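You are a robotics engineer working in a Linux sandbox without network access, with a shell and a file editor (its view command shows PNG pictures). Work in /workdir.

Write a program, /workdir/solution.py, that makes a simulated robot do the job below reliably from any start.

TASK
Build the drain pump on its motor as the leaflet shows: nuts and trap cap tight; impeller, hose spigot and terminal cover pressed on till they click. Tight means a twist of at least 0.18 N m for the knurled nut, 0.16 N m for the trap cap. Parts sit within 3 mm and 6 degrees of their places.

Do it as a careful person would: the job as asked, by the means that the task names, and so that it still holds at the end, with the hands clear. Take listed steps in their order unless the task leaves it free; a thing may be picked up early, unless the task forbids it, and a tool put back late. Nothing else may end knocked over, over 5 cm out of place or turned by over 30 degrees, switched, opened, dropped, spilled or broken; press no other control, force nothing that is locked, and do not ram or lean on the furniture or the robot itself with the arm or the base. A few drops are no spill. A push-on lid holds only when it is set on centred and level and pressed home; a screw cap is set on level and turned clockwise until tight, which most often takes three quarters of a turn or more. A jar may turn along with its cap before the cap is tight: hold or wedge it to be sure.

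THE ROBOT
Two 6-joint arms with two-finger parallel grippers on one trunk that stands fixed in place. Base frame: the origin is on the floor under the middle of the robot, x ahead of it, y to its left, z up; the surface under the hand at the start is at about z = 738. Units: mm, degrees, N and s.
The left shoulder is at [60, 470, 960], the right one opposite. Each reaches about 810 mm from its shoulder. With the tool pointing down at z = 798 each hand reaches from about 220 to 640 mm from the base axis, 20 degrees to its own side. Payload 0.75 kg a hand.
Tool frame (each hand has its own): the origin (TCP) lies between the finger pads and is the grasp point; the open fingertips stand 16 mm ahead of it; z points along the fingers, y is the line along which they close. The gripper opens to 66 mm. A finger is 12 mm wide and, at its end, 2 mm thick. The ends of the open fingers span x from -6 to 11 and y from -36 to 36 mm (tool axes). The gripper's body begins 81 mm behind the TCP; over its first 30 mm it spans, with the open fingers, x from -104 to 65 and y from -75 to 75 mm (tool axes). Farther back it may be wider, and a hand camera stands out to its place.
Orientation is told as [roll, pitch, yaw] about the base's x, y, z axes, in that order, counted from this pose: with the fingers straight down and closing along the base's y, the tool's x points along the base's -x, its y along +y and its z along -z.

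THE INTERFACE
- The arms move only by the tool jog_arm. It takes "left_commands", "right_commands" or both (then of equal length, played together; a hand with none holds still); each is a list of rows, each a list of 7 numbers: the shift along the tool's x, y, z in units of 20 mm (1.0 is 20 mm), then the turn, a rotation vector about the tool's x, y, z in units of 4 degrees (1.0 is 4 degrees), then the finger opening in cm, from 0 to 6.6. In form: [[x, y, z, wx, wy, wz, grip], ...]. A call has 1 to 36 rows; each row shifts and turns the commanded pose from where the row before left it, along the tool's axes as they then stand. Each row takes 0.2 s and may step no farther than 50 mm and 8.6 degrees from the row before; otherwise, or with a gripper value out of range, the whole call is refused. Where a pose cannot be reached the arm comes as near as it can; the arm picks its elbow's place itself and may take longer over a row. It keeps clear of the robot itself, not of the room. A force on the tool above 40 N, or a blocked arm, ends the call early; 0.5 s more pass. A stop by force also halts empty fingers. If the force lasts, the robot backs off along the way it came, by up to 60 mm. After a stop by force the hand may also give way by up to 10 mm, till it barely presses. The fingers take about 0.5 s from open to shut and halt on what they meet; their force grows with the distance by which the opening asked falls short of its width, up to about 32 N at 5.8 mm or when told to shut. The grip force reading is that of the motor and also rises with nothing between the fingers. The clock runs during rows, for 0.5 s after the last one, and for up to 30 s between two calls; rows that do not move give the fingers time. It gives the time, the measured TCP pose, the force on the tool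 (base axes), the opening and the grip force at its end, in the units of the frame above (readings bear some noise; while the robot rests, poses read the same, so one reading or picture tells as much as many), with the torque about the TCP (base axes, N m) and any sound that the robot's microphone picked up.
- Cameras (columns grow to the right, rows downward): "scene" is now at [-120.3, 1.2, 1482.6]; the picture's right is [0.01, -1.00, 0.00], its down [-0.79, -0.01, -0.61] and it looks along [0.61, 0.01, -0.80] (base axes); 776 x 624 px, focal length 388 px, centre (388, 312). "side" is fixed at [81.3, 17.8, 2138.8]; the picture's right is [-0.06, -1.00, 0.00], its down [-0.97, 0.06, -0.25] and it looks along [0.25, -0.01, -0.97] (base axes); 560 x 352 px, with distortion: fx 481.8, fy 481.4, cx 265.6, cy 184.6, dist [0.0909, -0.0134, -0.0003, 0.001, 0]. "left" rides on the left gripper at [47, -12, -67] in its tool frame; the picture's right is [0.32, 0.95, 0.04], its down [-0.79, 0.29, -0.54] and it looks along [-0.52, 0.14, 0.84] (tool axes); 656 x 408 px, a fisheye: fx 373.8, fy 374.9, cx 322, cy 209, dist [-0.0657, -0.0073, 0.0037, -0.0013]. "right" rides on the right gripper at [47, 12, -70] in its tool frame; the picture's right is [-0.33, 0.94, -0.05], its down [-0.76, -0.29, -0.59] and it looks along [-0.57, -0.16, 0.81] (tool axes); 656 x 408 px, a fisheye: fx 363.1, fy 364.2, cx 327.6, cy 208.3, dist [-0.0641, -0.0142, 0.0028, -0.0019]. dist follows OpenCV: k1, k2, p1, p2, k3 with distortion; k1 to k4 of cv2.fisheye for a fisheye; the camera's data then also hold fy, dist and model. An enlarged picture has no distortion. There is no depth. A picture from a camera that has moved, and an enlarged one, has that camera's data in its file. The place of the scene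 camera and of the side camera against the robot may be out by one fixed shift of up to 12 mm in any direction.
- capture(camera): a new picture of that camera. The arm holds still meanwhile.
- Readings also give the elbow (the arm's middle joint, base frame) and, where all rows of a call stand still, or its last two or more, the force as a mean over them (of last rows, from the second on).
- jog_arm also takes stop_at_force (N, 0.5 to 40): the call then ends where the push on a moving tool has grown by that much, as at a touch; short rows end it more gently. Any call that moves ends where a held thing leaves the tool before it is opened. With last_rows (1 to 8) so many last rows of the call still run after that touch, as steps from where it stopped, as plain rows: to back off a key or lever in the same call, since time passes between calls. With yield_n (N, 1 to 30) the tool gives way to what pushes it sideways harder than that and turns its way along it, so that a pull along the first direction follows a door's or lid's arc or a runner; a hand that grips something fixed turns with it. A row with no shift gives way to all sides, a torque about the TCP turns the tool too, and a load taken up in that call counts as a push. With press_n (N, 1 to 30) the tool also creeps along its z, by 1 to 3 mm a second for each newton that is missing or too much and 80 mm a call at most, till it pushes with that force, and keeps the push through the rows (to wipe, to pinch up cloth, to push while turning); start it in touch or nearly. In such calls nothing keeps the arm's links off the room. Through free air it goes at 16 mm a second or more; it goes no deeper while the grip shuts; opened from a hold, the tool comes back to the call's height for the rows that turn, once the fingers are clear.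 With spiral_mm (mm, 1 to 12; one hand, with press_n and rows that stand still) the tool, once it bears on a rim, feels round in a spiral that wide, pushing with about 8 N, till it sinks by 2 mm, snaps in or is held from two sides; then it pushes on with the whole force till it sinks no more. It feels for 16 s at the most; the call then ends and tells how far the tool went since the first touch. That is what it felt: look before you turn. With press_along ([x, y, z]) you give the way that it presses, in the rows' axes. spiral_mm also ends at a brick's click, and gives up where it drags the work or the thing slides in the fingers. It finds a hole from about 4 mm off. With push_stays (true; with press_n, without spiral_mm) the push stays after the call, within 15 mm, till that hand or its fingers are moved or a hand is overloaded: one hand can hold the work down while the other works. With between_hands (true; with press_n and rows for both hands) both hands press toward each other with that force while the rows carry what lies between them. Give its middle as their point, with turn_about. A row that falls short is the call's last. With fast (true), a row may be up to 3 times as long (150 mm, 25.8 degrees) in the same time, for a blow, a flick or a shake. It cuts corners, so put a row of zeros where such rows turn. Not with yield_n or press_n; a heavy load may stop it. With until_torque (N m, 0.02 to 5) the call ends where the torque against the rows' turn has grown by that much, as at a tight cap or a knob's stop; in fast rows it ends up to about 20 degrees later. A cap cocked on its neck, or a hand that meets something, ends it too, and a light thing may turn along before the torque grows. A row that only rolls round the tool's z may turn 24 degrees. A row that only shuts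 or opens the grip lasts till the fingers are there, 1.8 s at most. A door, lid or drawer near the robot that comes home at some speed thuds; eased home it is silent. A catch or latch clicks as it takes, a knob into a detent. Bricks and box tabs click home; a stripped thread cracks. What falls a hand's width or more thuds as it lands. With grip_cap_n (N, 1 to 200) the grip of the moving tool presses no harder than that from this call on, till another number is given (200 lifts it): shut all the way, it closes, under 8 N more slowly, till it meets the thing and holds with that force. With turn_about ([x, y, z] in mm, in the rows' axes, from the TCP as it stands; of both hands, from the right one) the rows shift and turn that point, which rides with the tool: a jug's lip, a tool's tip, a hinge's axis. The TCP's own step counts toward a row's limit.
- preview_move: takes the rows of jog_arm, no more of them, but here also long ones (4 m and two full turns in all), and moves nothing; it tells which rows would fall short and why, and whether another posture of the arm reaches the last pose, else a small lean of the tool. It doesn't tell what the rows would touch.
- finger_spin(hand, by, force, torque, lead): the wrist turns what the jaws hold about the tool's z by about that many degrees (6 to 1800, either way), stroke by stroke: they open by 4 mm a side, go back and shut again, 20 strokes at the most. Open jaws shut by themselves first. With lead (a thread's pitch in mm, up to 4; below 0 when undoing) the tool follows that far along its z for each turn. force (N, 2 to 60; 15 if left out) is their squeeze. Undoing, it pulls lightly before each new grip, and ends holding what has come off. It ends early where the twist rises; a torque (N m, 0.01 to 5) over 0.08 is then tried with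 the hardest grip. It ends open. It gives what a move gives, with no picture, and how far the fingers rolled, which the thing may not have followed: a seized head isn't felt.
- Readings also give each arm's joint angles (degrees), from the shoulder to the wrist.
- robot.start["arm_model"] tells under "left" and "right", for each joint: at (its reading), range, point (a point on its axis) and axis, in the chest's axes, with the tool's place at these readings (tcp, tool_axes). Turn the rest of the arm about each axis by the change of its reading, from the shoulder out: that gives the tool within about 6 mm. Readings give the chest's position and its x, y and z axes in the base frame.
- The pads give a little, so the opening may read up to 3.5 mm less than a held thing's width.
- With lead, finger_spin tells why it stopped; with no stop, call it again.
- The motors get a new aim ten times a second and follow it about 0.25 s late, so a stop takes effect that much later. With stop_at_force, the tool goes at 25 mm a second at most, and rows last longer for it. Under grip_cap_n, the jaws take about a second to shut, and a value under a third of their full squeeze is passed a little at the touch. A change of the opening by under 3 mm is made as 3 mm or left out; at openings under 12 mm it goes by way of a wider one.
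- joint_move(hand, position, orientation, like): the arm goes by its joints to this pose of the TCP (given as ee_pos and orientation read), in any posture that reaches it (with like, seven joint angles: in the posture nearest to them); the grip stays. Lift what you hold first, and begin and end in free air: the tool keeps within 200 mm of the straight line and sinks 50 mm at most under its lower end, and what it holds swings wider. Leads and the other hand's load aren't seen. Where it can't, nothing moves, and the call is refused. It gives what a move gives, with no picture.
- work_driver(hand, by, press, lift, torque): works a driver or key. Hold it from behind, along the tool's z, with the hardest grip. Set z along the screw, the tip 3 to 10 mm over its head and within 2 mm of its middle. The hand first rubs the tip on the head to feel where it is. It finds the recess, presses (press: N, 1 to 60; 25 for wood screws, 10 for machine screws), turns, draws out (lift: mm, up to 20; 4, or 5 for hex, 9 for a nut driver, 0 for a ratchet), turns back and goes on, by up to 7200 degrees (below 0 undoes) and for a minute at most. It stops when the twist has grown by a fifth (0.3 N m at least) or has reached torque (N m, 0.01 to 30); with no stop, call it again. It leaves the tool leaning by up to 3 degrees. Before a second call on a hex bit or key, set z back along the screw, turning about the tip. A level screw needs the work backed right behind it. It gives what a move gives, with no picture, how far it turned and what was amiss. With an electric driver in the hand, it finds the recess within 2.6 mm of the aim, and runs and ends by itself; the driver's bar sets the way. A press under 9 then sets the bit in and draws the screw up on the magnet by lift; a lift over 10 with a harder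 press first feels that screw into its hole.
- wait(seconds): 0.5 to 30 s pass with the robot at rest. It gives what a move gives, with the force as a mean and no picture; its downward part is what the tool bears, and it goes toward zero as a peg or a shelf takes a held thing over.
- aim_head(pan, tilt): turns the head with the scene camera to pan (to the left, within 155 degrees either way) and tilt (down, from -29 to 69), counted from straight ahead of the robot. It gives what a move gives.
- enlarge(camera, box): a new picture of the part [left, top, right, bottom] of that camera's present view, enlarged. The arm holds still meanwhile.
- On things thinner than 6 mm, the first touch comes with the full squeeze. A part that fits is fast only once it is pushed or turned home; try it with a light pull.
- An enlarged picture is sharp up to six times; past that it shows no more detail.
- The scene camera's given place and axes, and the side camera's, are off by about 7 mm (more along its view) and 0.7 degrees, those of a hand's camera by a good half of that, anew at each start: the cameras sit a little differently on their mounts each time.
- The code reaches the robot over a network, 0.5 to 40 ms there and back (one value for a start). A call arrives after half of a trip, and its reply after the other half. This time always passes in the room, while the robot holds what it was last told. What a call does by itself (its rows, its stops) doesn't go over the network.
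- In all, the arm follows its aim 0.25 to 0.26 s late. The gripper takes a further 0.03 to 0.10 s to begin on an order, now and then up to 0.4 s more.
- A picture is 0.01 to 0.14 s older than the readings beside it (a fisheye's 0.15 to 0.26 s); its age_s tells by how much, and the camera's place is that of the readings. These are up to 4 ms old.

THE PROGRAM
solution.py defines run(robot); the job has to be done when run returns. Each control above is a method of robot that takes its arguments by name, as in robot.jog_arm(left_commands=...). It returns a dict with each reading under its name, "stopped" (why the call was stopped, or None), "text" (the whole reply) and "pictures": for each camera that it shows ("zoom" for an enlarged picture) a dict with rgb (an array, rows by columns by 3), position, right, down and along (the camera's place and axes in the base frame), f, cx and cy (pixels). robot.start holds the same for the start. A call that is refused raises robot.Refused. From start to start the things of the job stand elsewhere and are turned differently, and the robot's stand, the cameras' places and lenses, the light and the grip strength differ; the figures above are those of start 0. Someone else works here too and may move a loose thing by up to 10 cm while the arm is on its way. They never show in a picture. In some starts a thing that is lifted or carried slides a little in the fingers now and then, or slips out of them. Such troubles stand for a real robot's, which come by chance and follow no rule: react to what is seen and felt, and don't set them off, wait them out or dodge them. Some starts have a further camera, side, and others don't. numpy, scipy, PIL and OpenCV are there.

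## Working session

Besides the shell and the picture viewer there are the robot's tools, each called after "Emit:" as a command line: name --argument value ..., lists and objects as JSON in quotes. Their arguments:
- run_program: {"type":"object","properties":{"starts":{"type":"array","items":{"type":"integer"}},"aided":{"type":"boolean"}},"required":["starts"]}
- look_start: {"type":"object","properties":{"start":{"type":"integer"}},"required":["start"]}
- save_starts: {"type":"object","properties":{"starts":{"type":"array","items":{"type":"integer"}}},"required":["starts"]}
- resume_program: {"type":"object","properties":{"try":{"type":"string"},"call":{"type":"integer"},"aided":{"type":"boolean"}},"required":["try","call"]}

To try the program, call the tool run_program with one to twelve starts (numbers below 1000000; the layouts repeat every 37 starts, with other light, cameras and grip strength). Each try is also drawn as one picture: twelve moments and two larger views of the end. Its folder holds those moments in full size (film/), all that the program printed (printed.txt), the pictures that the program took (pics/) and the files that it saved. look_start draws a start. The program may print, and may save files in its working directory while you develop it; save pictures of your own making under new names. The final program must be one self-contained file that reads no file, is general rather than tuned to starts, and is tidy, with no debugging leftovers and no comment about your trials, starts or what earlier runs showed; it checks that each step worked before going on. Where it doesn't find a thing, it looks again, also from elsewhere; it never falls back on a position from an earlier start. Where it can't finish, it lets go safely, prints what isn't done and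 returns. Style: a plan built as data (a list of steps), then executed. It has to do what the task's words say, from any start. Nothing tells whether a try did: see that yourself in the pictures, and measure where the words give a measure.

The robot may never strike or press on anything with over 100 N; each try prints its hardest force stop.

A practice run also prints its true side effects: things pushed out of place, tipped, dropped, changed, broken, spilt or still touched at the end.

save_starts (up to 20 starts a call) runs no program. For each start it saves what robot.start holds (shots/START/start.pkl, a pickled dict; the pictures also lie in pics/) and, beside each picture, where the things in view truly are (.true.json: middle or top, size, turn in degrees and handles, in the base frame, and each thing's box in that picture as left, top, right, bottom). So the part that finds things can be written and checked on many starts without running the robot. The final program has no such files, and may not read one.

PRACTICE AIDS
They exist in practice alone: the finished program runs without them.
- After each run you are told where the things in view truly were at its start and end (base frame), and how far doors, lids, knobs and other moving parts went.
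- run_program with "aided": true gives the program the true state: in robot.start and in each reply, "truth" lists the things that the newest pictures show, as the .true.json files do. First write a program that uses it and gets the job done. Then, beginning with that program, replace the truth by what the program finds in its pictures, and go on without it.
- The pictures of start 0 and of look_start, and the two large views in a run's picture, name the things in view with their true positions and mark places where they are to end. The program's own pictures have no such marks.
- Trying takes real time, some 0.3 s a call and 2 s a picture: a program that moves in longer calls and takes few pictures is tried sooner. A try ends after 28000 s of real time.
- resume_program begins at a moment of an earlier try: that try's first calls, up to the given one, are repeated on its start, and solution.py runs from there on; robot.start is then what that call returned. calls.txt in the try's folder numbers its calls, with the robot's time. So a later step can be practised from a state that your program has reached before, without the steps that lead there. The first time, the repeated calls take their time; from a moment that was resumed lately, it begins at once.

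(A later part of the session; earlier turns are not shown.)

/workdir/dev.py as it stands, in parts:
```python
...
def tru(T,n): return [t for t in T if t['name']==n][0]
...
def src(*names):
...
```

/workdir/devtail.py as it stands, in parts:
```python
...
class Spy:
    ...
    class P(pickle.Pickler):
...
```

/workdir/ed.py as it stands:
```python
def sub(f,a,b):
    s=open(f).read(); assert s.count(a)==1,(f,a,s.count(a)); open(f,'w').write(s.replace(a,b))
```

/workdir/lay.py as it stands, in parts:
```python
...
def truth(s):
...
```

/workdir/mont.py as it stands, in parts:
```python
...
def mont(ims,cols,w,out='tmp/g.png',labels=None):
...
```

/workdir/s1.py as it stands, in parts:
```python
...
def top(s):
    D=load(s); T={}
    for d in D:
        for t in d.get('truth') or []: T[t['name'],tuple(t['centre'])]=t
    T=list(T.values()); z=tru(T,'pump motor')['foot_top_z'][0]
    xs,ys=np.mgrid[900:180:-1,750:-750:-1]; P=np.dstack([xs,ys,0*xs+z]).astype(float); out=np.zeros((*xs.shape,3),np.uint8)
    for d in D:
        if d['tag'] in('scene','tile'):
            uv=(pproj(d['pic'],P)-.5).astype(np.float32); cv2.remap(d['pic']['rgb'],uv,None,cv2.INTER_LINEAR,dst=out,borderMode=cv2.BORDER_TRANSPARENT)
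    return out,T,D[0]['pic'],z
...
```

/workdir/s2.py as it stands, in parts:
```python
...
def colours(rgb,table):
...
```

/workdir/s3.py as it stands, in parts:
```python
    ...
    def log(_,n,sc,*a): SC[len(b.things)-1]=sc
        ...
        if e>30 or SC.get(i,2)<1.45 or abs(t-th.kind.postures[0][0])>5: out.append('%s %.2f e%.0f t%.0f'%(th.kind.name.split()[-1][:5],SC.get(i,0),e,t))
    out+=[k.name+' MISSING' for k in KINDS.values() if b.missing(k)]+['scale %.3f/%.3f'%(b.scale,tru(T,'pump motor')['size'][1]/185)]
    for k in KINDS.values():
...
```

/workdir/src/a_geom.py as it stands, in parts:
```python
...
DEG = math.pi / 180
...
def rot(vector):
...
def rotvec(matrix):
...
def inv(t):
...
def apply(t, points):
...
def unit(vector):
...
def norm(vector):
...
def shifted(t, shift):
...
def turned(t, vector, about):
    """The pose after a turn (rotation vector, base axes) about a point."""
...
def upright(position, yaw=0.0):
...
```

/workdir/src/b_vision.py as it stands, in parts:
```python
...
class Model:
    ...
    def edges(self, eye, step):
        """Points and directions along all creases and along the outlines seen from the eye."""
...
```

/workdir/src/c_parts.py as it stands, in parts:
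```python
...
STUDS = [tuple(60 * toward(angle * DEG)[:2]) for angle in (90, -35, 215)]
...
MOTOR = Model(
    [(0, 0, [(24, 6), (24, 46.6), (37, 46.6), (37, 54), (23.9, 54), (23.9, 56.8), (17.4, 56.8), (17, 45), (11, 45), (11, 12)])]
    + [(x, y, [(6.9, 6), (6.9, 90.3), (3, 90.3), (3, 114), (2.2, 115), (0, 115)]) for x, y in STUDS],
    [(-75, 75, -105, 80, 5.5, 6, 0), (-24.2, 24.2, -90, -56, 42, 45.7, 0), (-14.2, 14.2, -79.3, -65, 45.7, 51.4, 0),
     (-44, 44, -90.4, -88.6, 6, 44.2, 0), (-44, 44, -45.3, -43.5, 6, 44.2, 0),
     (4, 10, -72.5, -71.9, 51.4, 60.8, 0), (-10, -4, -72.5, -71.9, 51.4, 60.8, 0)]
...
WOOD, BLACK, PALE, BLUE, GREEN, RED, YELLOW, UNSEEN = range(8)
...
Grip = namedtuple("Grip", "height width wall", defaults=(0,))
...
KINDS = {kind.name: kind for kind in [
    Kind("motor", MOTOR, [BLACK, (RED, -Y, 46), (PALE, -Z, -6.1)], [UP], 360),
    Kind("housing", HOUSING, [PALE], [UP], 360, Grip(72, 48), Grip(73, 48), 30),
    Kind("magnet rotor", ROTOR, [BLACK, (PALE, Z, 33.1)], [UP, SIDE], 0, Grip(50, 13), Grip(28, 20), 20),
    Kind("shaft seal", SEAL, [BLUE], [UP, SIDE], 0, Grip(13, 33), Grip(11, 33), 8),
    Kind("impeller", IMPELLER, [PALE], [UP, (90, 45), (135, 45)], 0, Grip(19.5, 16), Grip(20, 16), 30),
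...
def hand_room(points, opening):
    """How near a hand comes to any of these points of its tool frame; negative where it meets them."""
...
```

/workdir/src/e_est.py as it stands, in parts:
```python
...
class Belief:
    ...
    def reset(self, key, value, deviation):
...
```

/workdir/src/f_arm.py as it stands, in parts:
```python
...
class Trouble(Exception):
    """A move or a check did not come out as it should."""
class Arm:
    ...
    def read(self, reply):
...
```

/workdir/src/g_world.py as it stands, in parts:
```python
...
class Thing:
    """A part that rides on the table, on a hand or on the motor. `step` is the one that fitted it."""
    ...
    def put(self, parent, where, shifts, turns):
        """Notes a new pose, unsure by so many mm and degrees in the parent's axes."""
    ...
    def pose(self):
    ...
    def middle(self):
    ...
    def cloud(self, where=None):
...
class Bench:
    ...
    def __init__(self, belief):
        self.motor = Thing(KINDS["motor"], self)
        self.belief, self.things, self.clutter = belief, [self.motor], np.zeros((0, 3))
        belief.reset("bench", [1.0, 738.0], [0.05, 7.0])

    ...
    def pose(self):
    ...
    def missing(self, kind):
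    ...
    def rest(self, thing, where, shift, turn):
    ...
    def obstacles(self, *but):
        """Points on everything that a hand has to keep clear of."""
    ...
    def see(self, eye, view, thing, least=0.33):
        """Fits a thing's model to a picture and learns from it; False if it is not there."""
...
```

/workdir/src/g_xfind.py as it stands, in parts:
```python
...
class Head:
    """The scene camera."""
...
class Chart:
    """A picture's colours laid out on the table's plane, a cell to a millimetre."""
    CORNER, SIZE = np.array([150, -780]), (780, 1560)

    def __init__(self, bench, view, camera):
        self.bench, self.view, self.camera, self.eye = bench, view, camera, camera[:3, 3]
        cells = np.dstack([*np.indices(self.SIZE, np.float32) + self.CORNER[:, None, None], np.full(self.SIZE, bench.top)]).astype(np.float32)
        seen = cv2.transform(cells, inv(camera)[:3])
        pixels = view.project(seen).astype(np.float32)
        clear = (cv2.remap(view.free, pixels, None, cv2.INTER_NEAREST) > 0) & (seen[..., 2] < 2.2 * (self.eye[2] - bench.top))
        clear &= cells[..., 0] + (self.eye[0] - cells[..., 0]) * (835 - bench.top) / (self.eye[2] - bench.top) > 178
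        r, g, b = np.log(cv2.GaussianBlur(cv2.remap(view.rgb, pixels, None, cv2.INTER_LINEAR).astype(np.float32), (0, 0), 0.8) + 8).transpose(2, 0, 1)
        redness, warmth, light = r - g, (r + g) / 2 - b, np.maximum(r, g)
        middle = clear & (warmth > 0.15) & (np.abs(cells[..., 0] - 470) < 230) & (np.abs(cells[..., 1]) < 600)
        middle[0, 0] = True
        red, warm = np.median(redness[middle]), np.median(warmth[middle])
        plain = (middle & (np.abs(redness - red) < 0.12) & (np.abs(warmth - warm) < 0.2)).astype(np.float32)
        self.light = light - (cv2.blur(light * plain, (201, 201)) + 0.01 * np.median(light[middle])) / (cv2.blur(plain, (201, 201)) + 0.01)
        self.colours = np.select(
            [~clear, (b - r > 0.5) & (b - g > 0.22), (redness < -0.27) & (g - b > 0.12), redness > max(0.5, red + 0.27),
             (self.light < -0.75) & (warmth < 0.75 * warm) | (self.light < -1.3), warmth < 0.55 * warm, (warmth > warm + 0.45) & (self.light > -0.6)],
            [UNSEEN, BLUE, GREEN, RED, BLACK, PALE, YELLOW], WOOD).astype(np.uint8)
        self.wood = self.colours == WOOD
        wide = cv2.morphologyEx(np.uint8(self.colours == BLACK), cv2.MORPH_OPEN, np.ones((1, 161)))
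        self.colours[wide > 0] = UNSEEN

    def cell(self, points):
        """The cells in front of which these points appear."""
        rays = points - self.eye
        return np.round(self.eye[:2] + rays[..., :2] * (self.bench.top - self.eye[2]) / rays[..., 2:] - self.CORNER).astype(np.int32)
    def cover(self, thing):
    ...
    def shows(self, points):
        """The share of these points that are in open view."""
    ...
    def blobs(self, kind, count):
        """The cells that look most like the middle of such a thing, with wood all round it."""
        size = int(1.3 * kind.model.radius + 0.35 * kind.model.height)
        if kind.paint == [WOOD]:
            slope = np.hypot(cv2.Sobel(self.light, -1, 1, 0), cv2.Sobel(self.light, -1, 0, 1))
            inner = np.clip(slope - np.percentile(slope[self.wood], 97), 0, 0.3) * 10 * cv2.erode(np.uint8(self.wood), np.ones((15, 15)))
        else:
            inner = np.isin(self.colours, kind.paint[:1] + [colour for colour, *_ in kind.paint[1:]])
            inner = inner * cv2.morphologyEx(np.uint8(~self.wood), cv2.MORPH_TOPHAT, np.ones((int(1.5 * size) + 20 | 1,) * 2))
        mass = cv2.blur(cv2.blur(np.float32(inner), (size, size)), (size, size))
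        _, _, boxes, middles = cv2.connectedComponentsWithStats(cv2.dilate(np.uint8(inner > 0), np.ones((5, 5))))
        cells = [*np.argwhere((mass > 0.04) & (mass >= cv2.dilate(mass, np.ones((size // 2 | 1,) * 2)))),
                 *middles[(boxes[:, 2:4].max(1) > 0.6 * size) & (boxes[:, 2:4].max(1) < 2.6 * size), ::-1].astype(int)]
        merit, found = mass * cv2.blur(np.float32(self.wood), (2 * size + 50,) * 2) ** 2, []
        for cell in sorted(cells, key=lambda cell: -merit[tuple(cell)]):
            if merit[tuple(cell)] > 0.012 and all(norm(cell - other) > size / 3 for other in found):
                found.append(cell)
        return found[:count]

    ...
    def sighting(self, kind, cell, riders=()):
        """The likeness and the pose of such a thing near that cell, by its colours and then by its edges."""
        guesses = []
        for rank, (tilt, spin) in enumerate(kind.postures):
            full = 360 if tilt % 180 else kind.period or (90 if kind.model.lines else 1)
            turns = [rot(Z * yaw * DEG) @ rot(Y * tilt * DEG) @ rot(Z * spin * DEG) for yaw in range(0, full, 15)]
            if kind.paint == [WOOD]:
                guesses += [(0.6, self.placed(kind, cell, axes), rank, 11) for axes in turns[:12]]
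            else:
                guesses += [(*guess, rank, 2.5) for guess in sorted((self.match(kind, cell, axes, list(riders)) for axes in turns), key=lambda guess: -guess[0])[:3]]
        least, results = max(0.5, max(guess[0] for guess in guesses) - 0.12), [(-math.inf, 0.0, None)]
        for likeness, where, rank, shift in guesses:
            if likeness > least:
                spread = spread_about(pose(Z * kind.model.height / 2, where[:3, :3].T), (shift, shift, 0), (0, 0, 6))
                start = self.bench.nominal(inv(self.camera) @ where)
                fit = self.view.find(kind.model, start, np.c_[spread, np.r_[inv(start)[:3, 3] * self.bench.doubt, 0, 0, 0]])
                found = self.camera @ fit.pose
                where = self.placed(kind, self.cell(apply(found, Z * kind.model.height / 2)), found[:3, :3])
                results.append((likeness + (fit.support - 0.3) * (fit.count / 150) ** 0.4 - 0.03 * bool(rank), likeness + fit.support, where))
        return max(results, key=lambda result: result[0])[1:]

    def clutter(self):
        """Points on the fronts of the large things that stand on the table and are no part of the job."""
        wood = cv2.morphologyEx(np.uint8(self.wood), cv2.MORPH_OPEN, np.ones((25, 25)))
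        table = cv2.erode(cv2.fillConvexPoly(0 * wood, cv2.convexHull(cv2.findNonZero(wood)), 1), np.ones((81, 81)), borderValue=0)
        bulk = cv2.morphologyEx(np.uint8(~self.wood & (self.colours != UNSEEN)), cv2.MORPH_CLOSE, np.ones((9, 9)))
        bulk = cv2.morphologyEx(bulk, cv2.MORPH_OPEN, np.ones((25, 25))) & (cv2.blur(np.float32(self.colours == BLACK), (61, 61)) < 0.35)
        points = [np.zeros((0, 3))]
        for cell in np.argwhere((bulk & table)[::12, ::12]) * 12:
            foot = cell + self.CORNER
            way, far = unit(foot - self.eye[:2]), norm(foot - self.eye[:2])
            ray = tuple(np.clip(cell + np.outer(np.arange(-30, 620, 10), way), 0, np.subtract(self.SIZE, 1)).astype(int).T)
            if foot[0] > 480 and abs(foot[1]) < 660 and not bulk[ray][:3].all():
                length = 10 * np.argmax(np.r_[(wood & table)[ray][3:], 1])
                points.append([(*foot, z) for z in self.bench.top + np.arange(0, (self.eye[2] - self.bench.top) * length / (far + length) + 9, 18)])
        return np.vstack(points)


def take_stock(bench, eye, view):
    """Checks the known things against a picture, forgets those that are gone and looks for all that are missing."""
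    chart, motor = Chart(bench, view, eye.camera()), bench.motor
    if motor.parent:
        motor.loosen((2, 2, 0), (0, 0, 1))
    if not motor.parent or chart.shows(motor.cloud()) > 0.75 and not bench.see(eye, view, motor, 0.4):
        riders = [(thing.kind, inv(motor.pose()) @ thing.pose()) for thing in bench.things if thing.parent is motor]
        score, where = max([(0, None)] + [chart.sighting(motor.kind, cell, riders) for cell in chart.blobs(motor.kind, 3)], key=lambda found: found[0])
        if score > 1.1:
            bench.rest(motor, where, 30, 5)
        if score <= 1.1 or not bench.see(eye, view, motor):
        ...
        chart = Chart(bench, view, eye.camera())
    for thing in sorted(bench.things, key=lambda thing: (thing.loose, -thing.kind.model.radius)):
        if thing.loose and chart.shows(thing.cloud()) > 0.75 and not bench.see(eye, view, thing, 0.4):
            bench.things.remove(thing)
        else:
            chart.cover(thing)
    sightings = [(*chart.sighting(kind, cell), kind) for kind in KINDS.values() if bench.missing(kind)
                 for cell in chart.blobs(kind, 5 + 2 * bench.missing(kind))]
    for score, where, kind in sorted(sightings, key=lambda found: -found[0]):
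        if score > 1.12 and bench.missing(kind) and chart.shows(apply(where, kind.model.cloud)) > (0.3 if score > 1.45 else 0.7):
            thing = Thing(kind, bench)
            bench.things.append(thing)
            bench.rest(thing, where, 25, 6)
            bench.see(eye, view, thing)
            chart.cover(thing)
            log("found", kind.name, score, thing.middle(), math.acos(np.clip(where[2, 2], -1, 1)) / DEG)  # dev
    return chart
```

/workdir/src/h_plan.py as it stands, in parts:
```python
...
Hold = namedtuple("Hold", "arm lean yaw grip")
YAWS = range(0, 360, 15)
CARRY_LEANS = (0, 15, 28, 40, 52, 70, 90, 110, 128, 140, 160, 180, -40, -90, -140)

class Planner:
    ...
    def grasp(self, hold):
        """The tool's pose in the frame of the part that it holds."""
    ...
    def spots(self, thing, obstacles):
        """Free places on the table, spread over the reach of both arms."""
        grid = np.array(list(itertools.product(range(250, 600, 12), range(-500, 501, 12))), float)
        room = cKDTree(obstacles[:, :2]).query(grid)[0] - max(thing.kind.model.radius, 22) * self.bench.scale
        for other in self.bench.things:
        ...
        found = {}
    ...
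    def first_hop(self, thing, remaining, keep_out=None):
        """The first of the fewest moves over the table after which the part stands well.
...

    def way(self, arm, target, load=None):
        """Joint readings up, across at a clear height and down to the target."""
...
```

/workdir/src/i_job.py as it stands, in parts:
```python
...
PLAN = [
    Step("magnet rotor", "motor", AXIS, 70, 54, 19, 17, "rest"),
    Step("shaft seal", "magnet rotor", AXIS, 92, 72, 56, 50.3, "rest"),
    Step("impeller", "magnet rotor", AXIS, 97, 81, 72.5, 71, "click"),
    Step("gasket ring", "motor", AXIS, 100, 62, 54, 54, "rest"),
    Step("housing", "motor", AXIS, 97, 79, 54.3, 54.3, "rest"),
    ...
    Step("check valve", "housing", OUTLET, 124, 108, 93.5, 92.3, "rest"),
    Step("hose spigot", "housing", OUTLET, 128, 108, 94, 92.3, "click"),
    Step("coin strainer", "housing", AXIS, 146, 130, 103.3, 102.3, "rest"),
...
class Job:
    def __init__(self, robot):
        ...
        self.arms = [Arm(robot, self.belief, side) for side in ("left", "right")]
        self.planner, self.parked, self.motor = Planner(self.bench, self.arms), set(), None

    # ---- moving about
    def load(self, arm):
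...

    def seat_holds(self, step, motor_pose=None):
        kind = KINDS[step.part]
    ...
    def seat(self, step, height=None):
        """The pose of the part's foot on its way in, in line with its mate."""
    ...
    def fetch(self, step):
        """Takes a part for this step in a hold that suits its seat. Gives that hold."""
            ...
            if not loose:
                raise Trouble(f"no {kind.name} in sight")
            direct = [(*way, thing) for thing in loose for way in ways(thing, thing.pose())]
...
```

View /workdir/tmp/g.png

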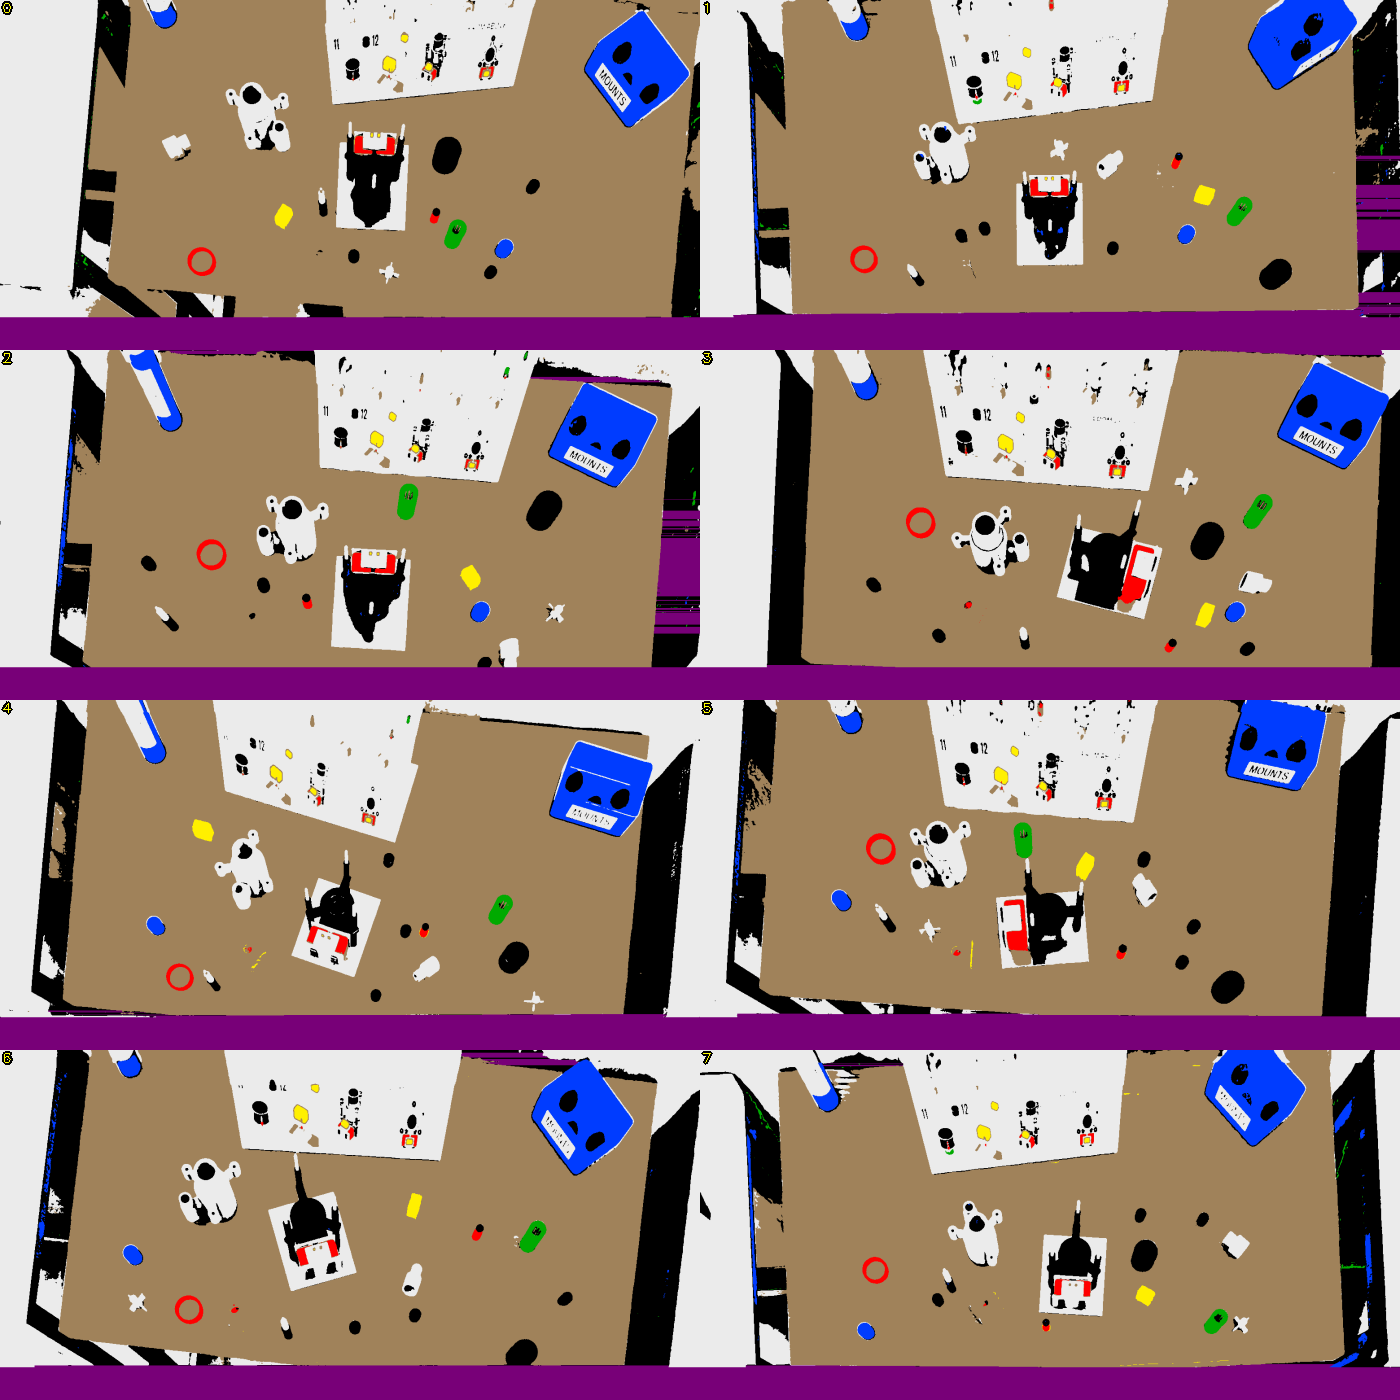

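```bash
cd /workdir && python - <<'E'
from ed import sub
f='src/g_xfind.py'
sub(f,'''        self.colours[wide > 0] = UNSEEN
''','''        self.colours[wide > 0] = UNSEEN
        count, patches = cv2.connectedComponents(cv2.morphologyEx(np.uint8(self.wood), cv2.MORPH_OPEN, np.ones((41, 41))))
        boards = np.uint8(np.isin(patches, np.unique(patches[middle])) & (patches > 0))
        self.table = cv2.fillConvexPoly(boards, cv2.convexHull(cv2.findNonZero(boards)), 1) if boards.any() else boards
''')
sub(f,"count, patches =","_, patches =")
sub(f,'''            inner = inner * cv2.morphologyEx(np.uint8(~self.wood), cv2.MORPH_TOPHAT, np.ones((int(1.5 * size) + 20 | 1,) * 2))
''','''            widest = 261 if kind.model is MOTOR else min(int(1.5 * size) + 20 | 1, 115)
            inner = inner * cv2.morphologyEx(np.uint8(~self.wood), cv2.MORPH_TOPHAT, np.ones((widest, widest)))
        inner = inner * self.table
        inner[self.FARTHEST - self.CORNER[0]:] = 0
''')
sub(f,"CORNER, SIZE = np.array([150, -780]), (780, 1560)","CORNER, SIZE, FARTHEST = np.array([150, -780]), (780, 1560), 860")
sub(f,"mass * cv2.blur(np.float32(self.wood), (2 * size + 50,) * 2) ** 2, []","mass * cv2.blur(np.float32(self.wood | (self.colours == UNSEEN)), (2 * size + 50,) * 2) ** 2, []")
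sub(f,"- 0.03 * bool(rank)","- (0.02 if kind in self.bench.fallen else 0.15) * bool(rank)")
sub(f,'''        table = cv2.erode(cv2.fillConvexPoly(0 * wood, cv2.convexHull(cv2.findNonZero(wood)), 1), np.ones((81, 81)), borderValue=0)
''','''        table = cv2.erode(self.table, np.ones((81, 81)), borderValue=0)
''')
sub(f,'''        return np.vstack(points)

''','''        return np.vstack(points)

    def ground(self):
        """A grid of places that lie well inside the table's edges."""
        return np.argwhere(cv2.erode(self.table, np.ones((61, 61)), borderValue=0)[::12, ::12]) * 12.0 + self.CORNER

''')
s=open(f).read()
i=s.index('    for thing in sorted(bench.things, key=lambda thing: (thing.loose')
s=s[:i]+'''    for thing in sorted(bench.things, key=lambda thing: (thing.loose, -thing.kind.model.radius)):
        if thing.loose and chart.shows(thing.cloud()) > 0.75 and not bench.see(eye, view, thing, 0.4):
            bench.things.remove(thing)
        else:
            chart.cover(thing)
    for least in (1.4, 1.12):
        sightings = [(*chart.sighting(kind, cell), kind) for kind in KINDS.values() if bench.missing(kind)
                     for cell in chart.blobs(kind, (2 if least > 1.3 else 7) + 2 * bench.missing(kind))]
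        for score, where, kind in sorted(sightings, key=lambda found: -found[0]):
            if score > least and bench.missing(kind) and chart.shows(apply(where, kind.model.cloud)) > (0.3 if score > 1.45 else 0.7) \\
                    and not any(other is kind and norm(place - where[:3, 3]) < 30 for other, place in ruled_out):
                thing = Thing(kind, bench)
                bench.things.append(thing)
                bench.rest(thing, where, 25, 6)
                bench.see(eye, view, thing)
                chart.cover(thing)
                log("found", kind.name, score, thing.middle(), math.acos(np.clip(where[2, 2], -1, 1)) / DEG)  # dev
    return chart
'''
s=s.replace("def take_stock(bench, eye, view):","def take_stock(bench, eye, view, ruled_out=()):")
open(f,'w').write(s)
sub('src/g_world.py','''        self.belief, self.things, self.clutter = belief, [self.motor], np.zeros((0, 3))
''','''        self.belief, self.things, self.fallen = belief, [self.motor], []
        self.clutter, self.ground = np.zeros((0, 3)), np.zeros((0, 2))
''')
E
time python s3.py
```

```text
0 13.3s 2175 spigo 1.42 e8 t90; scale 1.026/1.016
1 9.8s 2456 block 1.34 e14 t90; scale 0.973/0.957
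2 15.4s 2422 spigo 1.42 e5 t90; housi 1.42 e13 t0; cover 1.42 e5 t0; impel 1.37 e5 t0; block 1.35 e4 t0; scale 1.090/1.081
3 13.6s 2908 housi 1.44 e14 t0; block 1.35 e3 t0; scale 1.075/1.059
4 14.4s 2149 block 1.36 e9 t0; impel 1.18 e9 t0; scale 0.988/0.984
5 12.0s 2416 block 1.43 e10 t0; impel 1.38 e10 t0; scale 1.044/1.032
7 11.7s 2536 scale 1.012/0.995
9 12.4s 2412 impel 1.45 e10 t0; block 1.42 e12 t0; scale 0.941/0.941
real	1m44.261s
user	2m16.732s
sys	0m0.367s
```

```bash
cd /workdir && python - <<'E'
from ed import sub
f='src/h_plan.py'
sub(f,'''YAWS = range(0, 360, 15)
''','''Pull = namedtuple("Pull", "cost hold post way length swept in_the_way")
YAWS = range(0, 360, 15)
UPRIGHT_REACH, POST_GRIP = 562, Grip(69, 13.8)
''')
sub(f,'''        grid = np.array(list(itertools.product(range(250, 600, 12), range(-500, 501, 12))), float)
''','''        grid = self.bench.ground[(np.abs(self.bench.ground - (425, 0)) < (175, 500)).all(1)]
''')
sub(f,'''    def way(self, arm, target, load=None):''','''    def shortfall(self, where, sites):
        """How far the worst of these sites lies beyond an upright hand's reach, with the motor at this pose."""
        places = apply(where, np.array([(*site, 0) for site in sites]) * self.bench.scale)
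        return np.min([np.hypot(*(places - arm.shoulder)[:, :2].T) for arm in self.arms], 0).max() - UPRIGHT_REACH

    def pull(self, sites):
        """The best way to draw the motor by a post toward a shoulder until these sites are within reach."""
        bench, motor, pulls = self.bench, self.bench.motor, []
        loose = [thing for thing in bench.things if thing.loose]
        fixed = bench.obstacles(*[thing for thing in loose if thing.kind.waist])
        plate = np.array(list(itertools.product(np.linspace(-75, 75, 11), np.linspace(-105, 80, 13), [0]))) * bench.scale
        for arm, stud in itertools.product(self.arms, STUDS):
            post, poses = pose(np.array([*stud, 0]) * bench.scale), [motor.pose()]
            foot = (poses[0] @ post)[:3, 3]
            way = unit((arm.shoulder - foot) * (1, 1, 0))
            while len(poses) < 34 and self.shortfall(poses[-1], sites) > -8:
                balance = apply(poses[-1], -20 * Y)
                poses.append(shifted(turned(poses[-1], np.cross((poses[-1] @ post)[:3, 3] - balance, way) * 9e-4, balance), 10 * way))
            holds = self.holds(motor.kind, poses[0] @ post, POST_GRIP, CARRY_LEANS[:5], fixed[np.hypot(*(fixed - foot)[:, :2].T) > 8.5])
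            efforts = {hold: effort + self.effort(arm, poses[-1] @ post @ self.grasp(hold), 22, bench.obstacles(*bench.things))
                       for hold, effort in holds.items() if hold.arm is arm and (foot - poses[0][:3, 3]) @ way > -10}
            if min(efforts.values(), default=math.inf) < math.inf:
                hold, swept = min(efforts, key=efforts.get), np.vstack([apply(where, plate) for where in poses[::-2]])
                room = {thing: cKDTree(swept[:, :2]).query(thing.cloud()[:, :2])[0] for thing in loose}
                hands = [inv(where @ post @ self.grasp(hold)) for where in poses[::-2]]
                ahead = [thing for thing in loose if (thing.middle() - motor.middle()) @ way > 0]
                in_the_way = [thing for thing in ahead if thing.kind.waist
                              and min(room[thing].min() - 18, *(hand_room(apply(hand, thing.cloud()), 40) - 10 for hand in hands)) < 0]
                rubbing = sum(np.mean(room[thing] < 12) for thing in ahead if not thing.kind.waist)
                cost = (10 * len(poses) + 4 * efforts[hold] + 2 * norm(rotvec(inv(poses[0]) @ poses[-1])) / DEG
                        + 35 * len(in_the_way) + 1500 * rubbing)
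                pulls.append(Pull(cost, hold, post, way, 10 * len(poses) - 10, swept, in_the_way))
        if not pulls:
            raise Trouble("the motor is out of reach")
        return min(pulls, key=lambda pull: pull.cost)

    def way(self, arm, target, load=None):''')
E
cat > dry.py <<'E'
from lay import *
import sys,time,types
exec(src())
def show(*a): pass
def log(*a): pass
class R: pass
def make(s,rng=None):
    r=R(); r.start=pickle.load(open(f'shots/{s}/start.pkl','rb')); job=Dry(r); b=job.bench
    T=truth(s); m=tru(T,'pump motor'); sc=m['size'][1]/185
    job.belief.reset('bench',[sc,m['foot_top_z'][0]],[.004,1.5])
    b.ground=np.array(list(itertools.product(range(258,600,12),range(-480,481,12))),float)
    for t in T:
        n=t['name'].replace('pump ','')
        if n not in KINDS: continue
        th=b.motor if n=='motor' else Thing(KINDS[n],b); W=upright([*t['centre'][:2],b.top],t.get('yaw',0)*DEG)
        if n=='motor': W=W@pose([0,12.5*sc,0])
        else: b.things.append(th)
        if n=='housing': W=W@pose([-5.8*sc,-12.8*sc,0])
        if n=='hose spigot': W=upright([*t['centre'][:2],b.top+16.5*sc],s*77*DEG)@pose([0,0,0],rot(Y*90*DEG))@pose([0,0,-26*sc])
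        b.rest(th,W,1.5,1)
    return job
class Dry(Job):
    def pick(self,thing,hold): self.held=thing; self.out.append(hold.arm.side[0].upper()+('%d'%hold.lean if hold.lean else ''))
    def hop(self,thing,remaining,keep_out=None):
        pick,goal,place=self.planner.first_hop(thing,remaining,keep_out)
        self.bench.rest(thing,goal@upright((0,0,0),(place.yaw-pick.yaw)*DEG),1,1); self.out.append(pick.arm.side[0]+'%d'%pick.lean)
    def draw(self,pull):
        m=self.bench.motor; W=m.pose(); W0=W
        for _ in range(pull.length//10):
            balance=apply(W,-20*Y); W=shifted(turned(W,np.cross((W@pull.post)[:3,3]-balance,pull.way)*9e-4,balance),10*pull.way)
        self.bench.rest(m,W,1,1); self.out.append('PULL%s%d,lean%d,rot%d,c%d'%(pull.hold.arm.side[0],pull.length,pull.hold.lean,rotvec(inv(W0)@W)[2]/DEG,pull.cost))
def draw(job):
    im=np.full((260,640,3),255,np.uint8); P=lambda p:(int(320-p[1]/2),int(345-p[0]/2))
    for sg in(1,-1): cv2.circle(im,P((60,470*sg)),280,(200,200,200),1)
    for t in job.bench.things: cv2.polylines(im,[cv2.convexHull(np.array([P(p) for p in t.cloud()]))],True,(0,0,255) if t.kind.name=='motor' else (255,0,0) if t.kind.waist else (0,140,255),2)
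    return im
L=[]
for s in [int(a) for a in sys.argv[1:]] or range(20):
    job=make(s); job.out=[]; t0=time.time()
    try:
        job.bring_near(PLAN); L.append(draw(job))
        for step in PLAN:
            job.out.append('|'+step.part.split()[-1][:3])
            try:
                hold=job.fetch(step); th=job.held
            except Trouble as e:
                if 'in sight' not in str(e): job.out.append('!!'+str(e))
                th=next((t for t in job.bench.things if t.loose and t.kind.name==step.part),None)
                if not th: th=Thing(KINDS[step.part],job.bench); job.bench.things.append(th)
            th.put(job.motor,job.seat(step),1,1); th.step=step
    except Trouble as e: job.out.append('!!'+str(e))
    print(s,'%.0fs'%(time.time()-t0),' '.join(job.out),flush=True)
mont(L,4,400)
E
python - <<'E'
from ed import sub
f='/workdir/src/i_job.py'
sub(f,'''        self.planner, self.parked, self.motor = Planner(self.bench, self.arms), set(), None
''','''        self.head, self.planner, self.motor = Head(robot, self.belief), Planner(self.bench, self.arms), self.bench.motor
        self.parked, self.ruled_out = set(), []
''')
sub(f,'''    def seat_holds(self, step, motor_pose=None):''','''    def bring_near(self, steps):
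        """Draws the motor within reach for these steps, after moving aside the parts that lie in its way."""
        sites = [step.site for step in steps]
        for _ in range(12):
            if self.planner.shortfall(self.motor.pose(), sites) <= 0:
                return
            pull = self.planner.pull(sites)
            if not pull.in_the_way:
                self.draw(pull)
                continue
            thing = min(pull.in_the_way, key=lambda thing: norm(thing.middle() - pull.hold.arm.shoulder))
            self.hop(thing, lambda where: 12 * (norm((where[:3, 3] - pull.hold.arm.shoulder)[:2]) > UPRIGHT_REACH), pull.swept)
        raise Trouble("the motor does not come within reach")

    def seat_holds(self, step):''')
E
cd /workdir; export OMP_NUM_THREADS=1 OPENBLAS_NUM_THREADS=1; time python dry.py
```

```text
0 5s r0 l15 r0 r0 r0 PULLr120,lean15,rot-25,c200 |rot l15 R |sea R |imp R |rin l0 R |hou !!no way to move the housing |nut R |nut R |nut R |val R |spi l90 l52 R |str R |cap R |cov l15 R12
1 4s r0 PULLr80,lean0,rot-15,c137 |rot l0 R |sea R |imp r40 R |rin L |hou !!no way to move the housing |nut R |nut l15 R |nut l15 R |val R |spi r90 r52 R |str R |cap R |cov R-20
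2 2s PULLr30,lean0,rot11,c79 |rot l0 R |sea R |imp R |rin L |hou !!no way to move the housing |nut R |nut L |nut l0 r15 R |val L |spi r90 r-40 R |str r15 R |cap R |cov R-12
3 2s PULLr30,lean0,rot5,c67 |rot R |sea R |imp r15 R |rin l0 R |hou l0 R |nut r15 R |nut l0 R |nut l0 R |val R |spi r52 R |str R |cap R |cov R20
4 4s r15 r0 PULLr80,lean0,rot0,c106 |rot l0 R |sea l15 R |imp r-40 R |rin l0 r15 R |hou l0 r40 R |nut R |nut R |nut r28 R |val R |spi r-40 R |str R |cap R |cov L20
5 4s PULLl30,lean0,rot-5,c66 |rot L |sea L |imp L |rin L |hou L |nut R |nut r28 L |nut r28 L |val R |spi r90 r52 R |str l40 L |cap r-40 L |cov !!no way to move the terminal cover
6 4s PULLl40,lean0,rot-4,c76 |rot r15 R |sea R |imp L |rin l40 r110 r40 R |hou L |nut R |nut !!no way to move the knurled nut |nut !!no way to move the knurled nut |val R |spi r-40 R |str !!no way to move the coin strainer |cap L |cov !!no way to move the terminal cover
7 3s PULLl100,lean0,rot6,c174 |rot L |sea L |imp L |rin L |hou L |nut L |nut r0 L |nut r0 L |val r0 L |spi r52 L |str r0 L |cap r-40 L |cov r15 L20
8 2s r15 PULLr70,lean0,rot4,c105 |rot R |sea R |imp l0 R |rin l0 R |hou l0 R |nut R |nut R |nut R |val R |spi r52 R |str R |cap R |cov R12
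9 4s r0 r0 PULLr50,lean0,rot-4,c86 |rot l0 R |sea l0 R |imp R |rin l0 R |hou l0 r40 R |nut R |nut r15 R |nut l15 R |val R |spi r52 R |str R |cap R |cov r52 R-20
10 3s l15 l0 PULLl110,lean0,rot-23,c183 |rot L |sea L |imp l15 L |rin L |hou L |nut L |nut L |nut L |val L |spi r110 r-40 L |str r0 L |cap r0 L |cov !!the seat of the terminal cover is out of reach
11 1s l0 !!no way to move the housing
12 3s PULLr80,lean0,rot7,c122 |rot l28 R |sea R |imp r28 R |rin l0 R |hou l0 R |nut R |nut r-40 R |nut l15 R |val l0 R |spi r-90 r52 R |str l40 R |cap R |cov !!the seat of the terminal cover is out of reach
13 3s r0 r0 PULLr140,lean15,rot-11,c192 |rot l0 R |sea r28 R |imp R |rin l0 R |hou !!no way to move the housing |nut R |nut R |nut L |val R |spi r52 R |str R |cap r40 R |cov L20
14 2s r0 PULLr60,lean0,rot-6,c99 |rot R |sea r-40 R |imp l0 R |rin l0 R |hou !!no way to move the housing |nut R |nut R |nut l15 R |val R |spi !!no way to move the hose spigot |str R |cap R |cov R-20
15 5s r110 l15 PULLr140,lean15,rot-6,c184 |rot l28 R |sea l0 r28 R |imp R |rin l0 r28 R |hou l0 r28 R |nut R |nut R |nut r40 R |val l15 R |spi r90 l52 R |str R |cap r28 R |cov R20
16 3s r0 r0 r0 PULLr220,lean28,rot6,c271 |rot l0 R |sea r15 R |imp l0 R |rin l0 R |hou l28 r28 R |nut R |nut R |nut l0 R |val R |spi !!no way to move the hose spigot |str R |cap R |cov !!the seat of the terminal cover is out of reach
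17 3s |rot L |sea R |imp R |rin L |hou L |nut L |nut R |nut l-40 L |val r15 R |spi r52 R |str R |cap R |cov r52 r52 L12
18 3s r0 r0 PULLr70,lean0,rot-7,c111 |rot l0 R |sea !!no way to move the shaft seal |imp l0 R |rin l0 R |hou l0 r15 R |nut R |nut R |nut l15 R |val R |spi l52 R |str R |cap R |cov R-20
19 5s r0 r0 r0 r15 r110 PULLr250,lean40,rot-8,c318 |rot R |sea R |imp l0 R |rin l0 r28 R |hou l15 r28 R |nut R |nut R |nut R |val R |spi l70 l-40 R |str r15 R |cap l0 R |cov R-20
real	1m4.125s
user	1m3.865s
sys	0m0.156s
```

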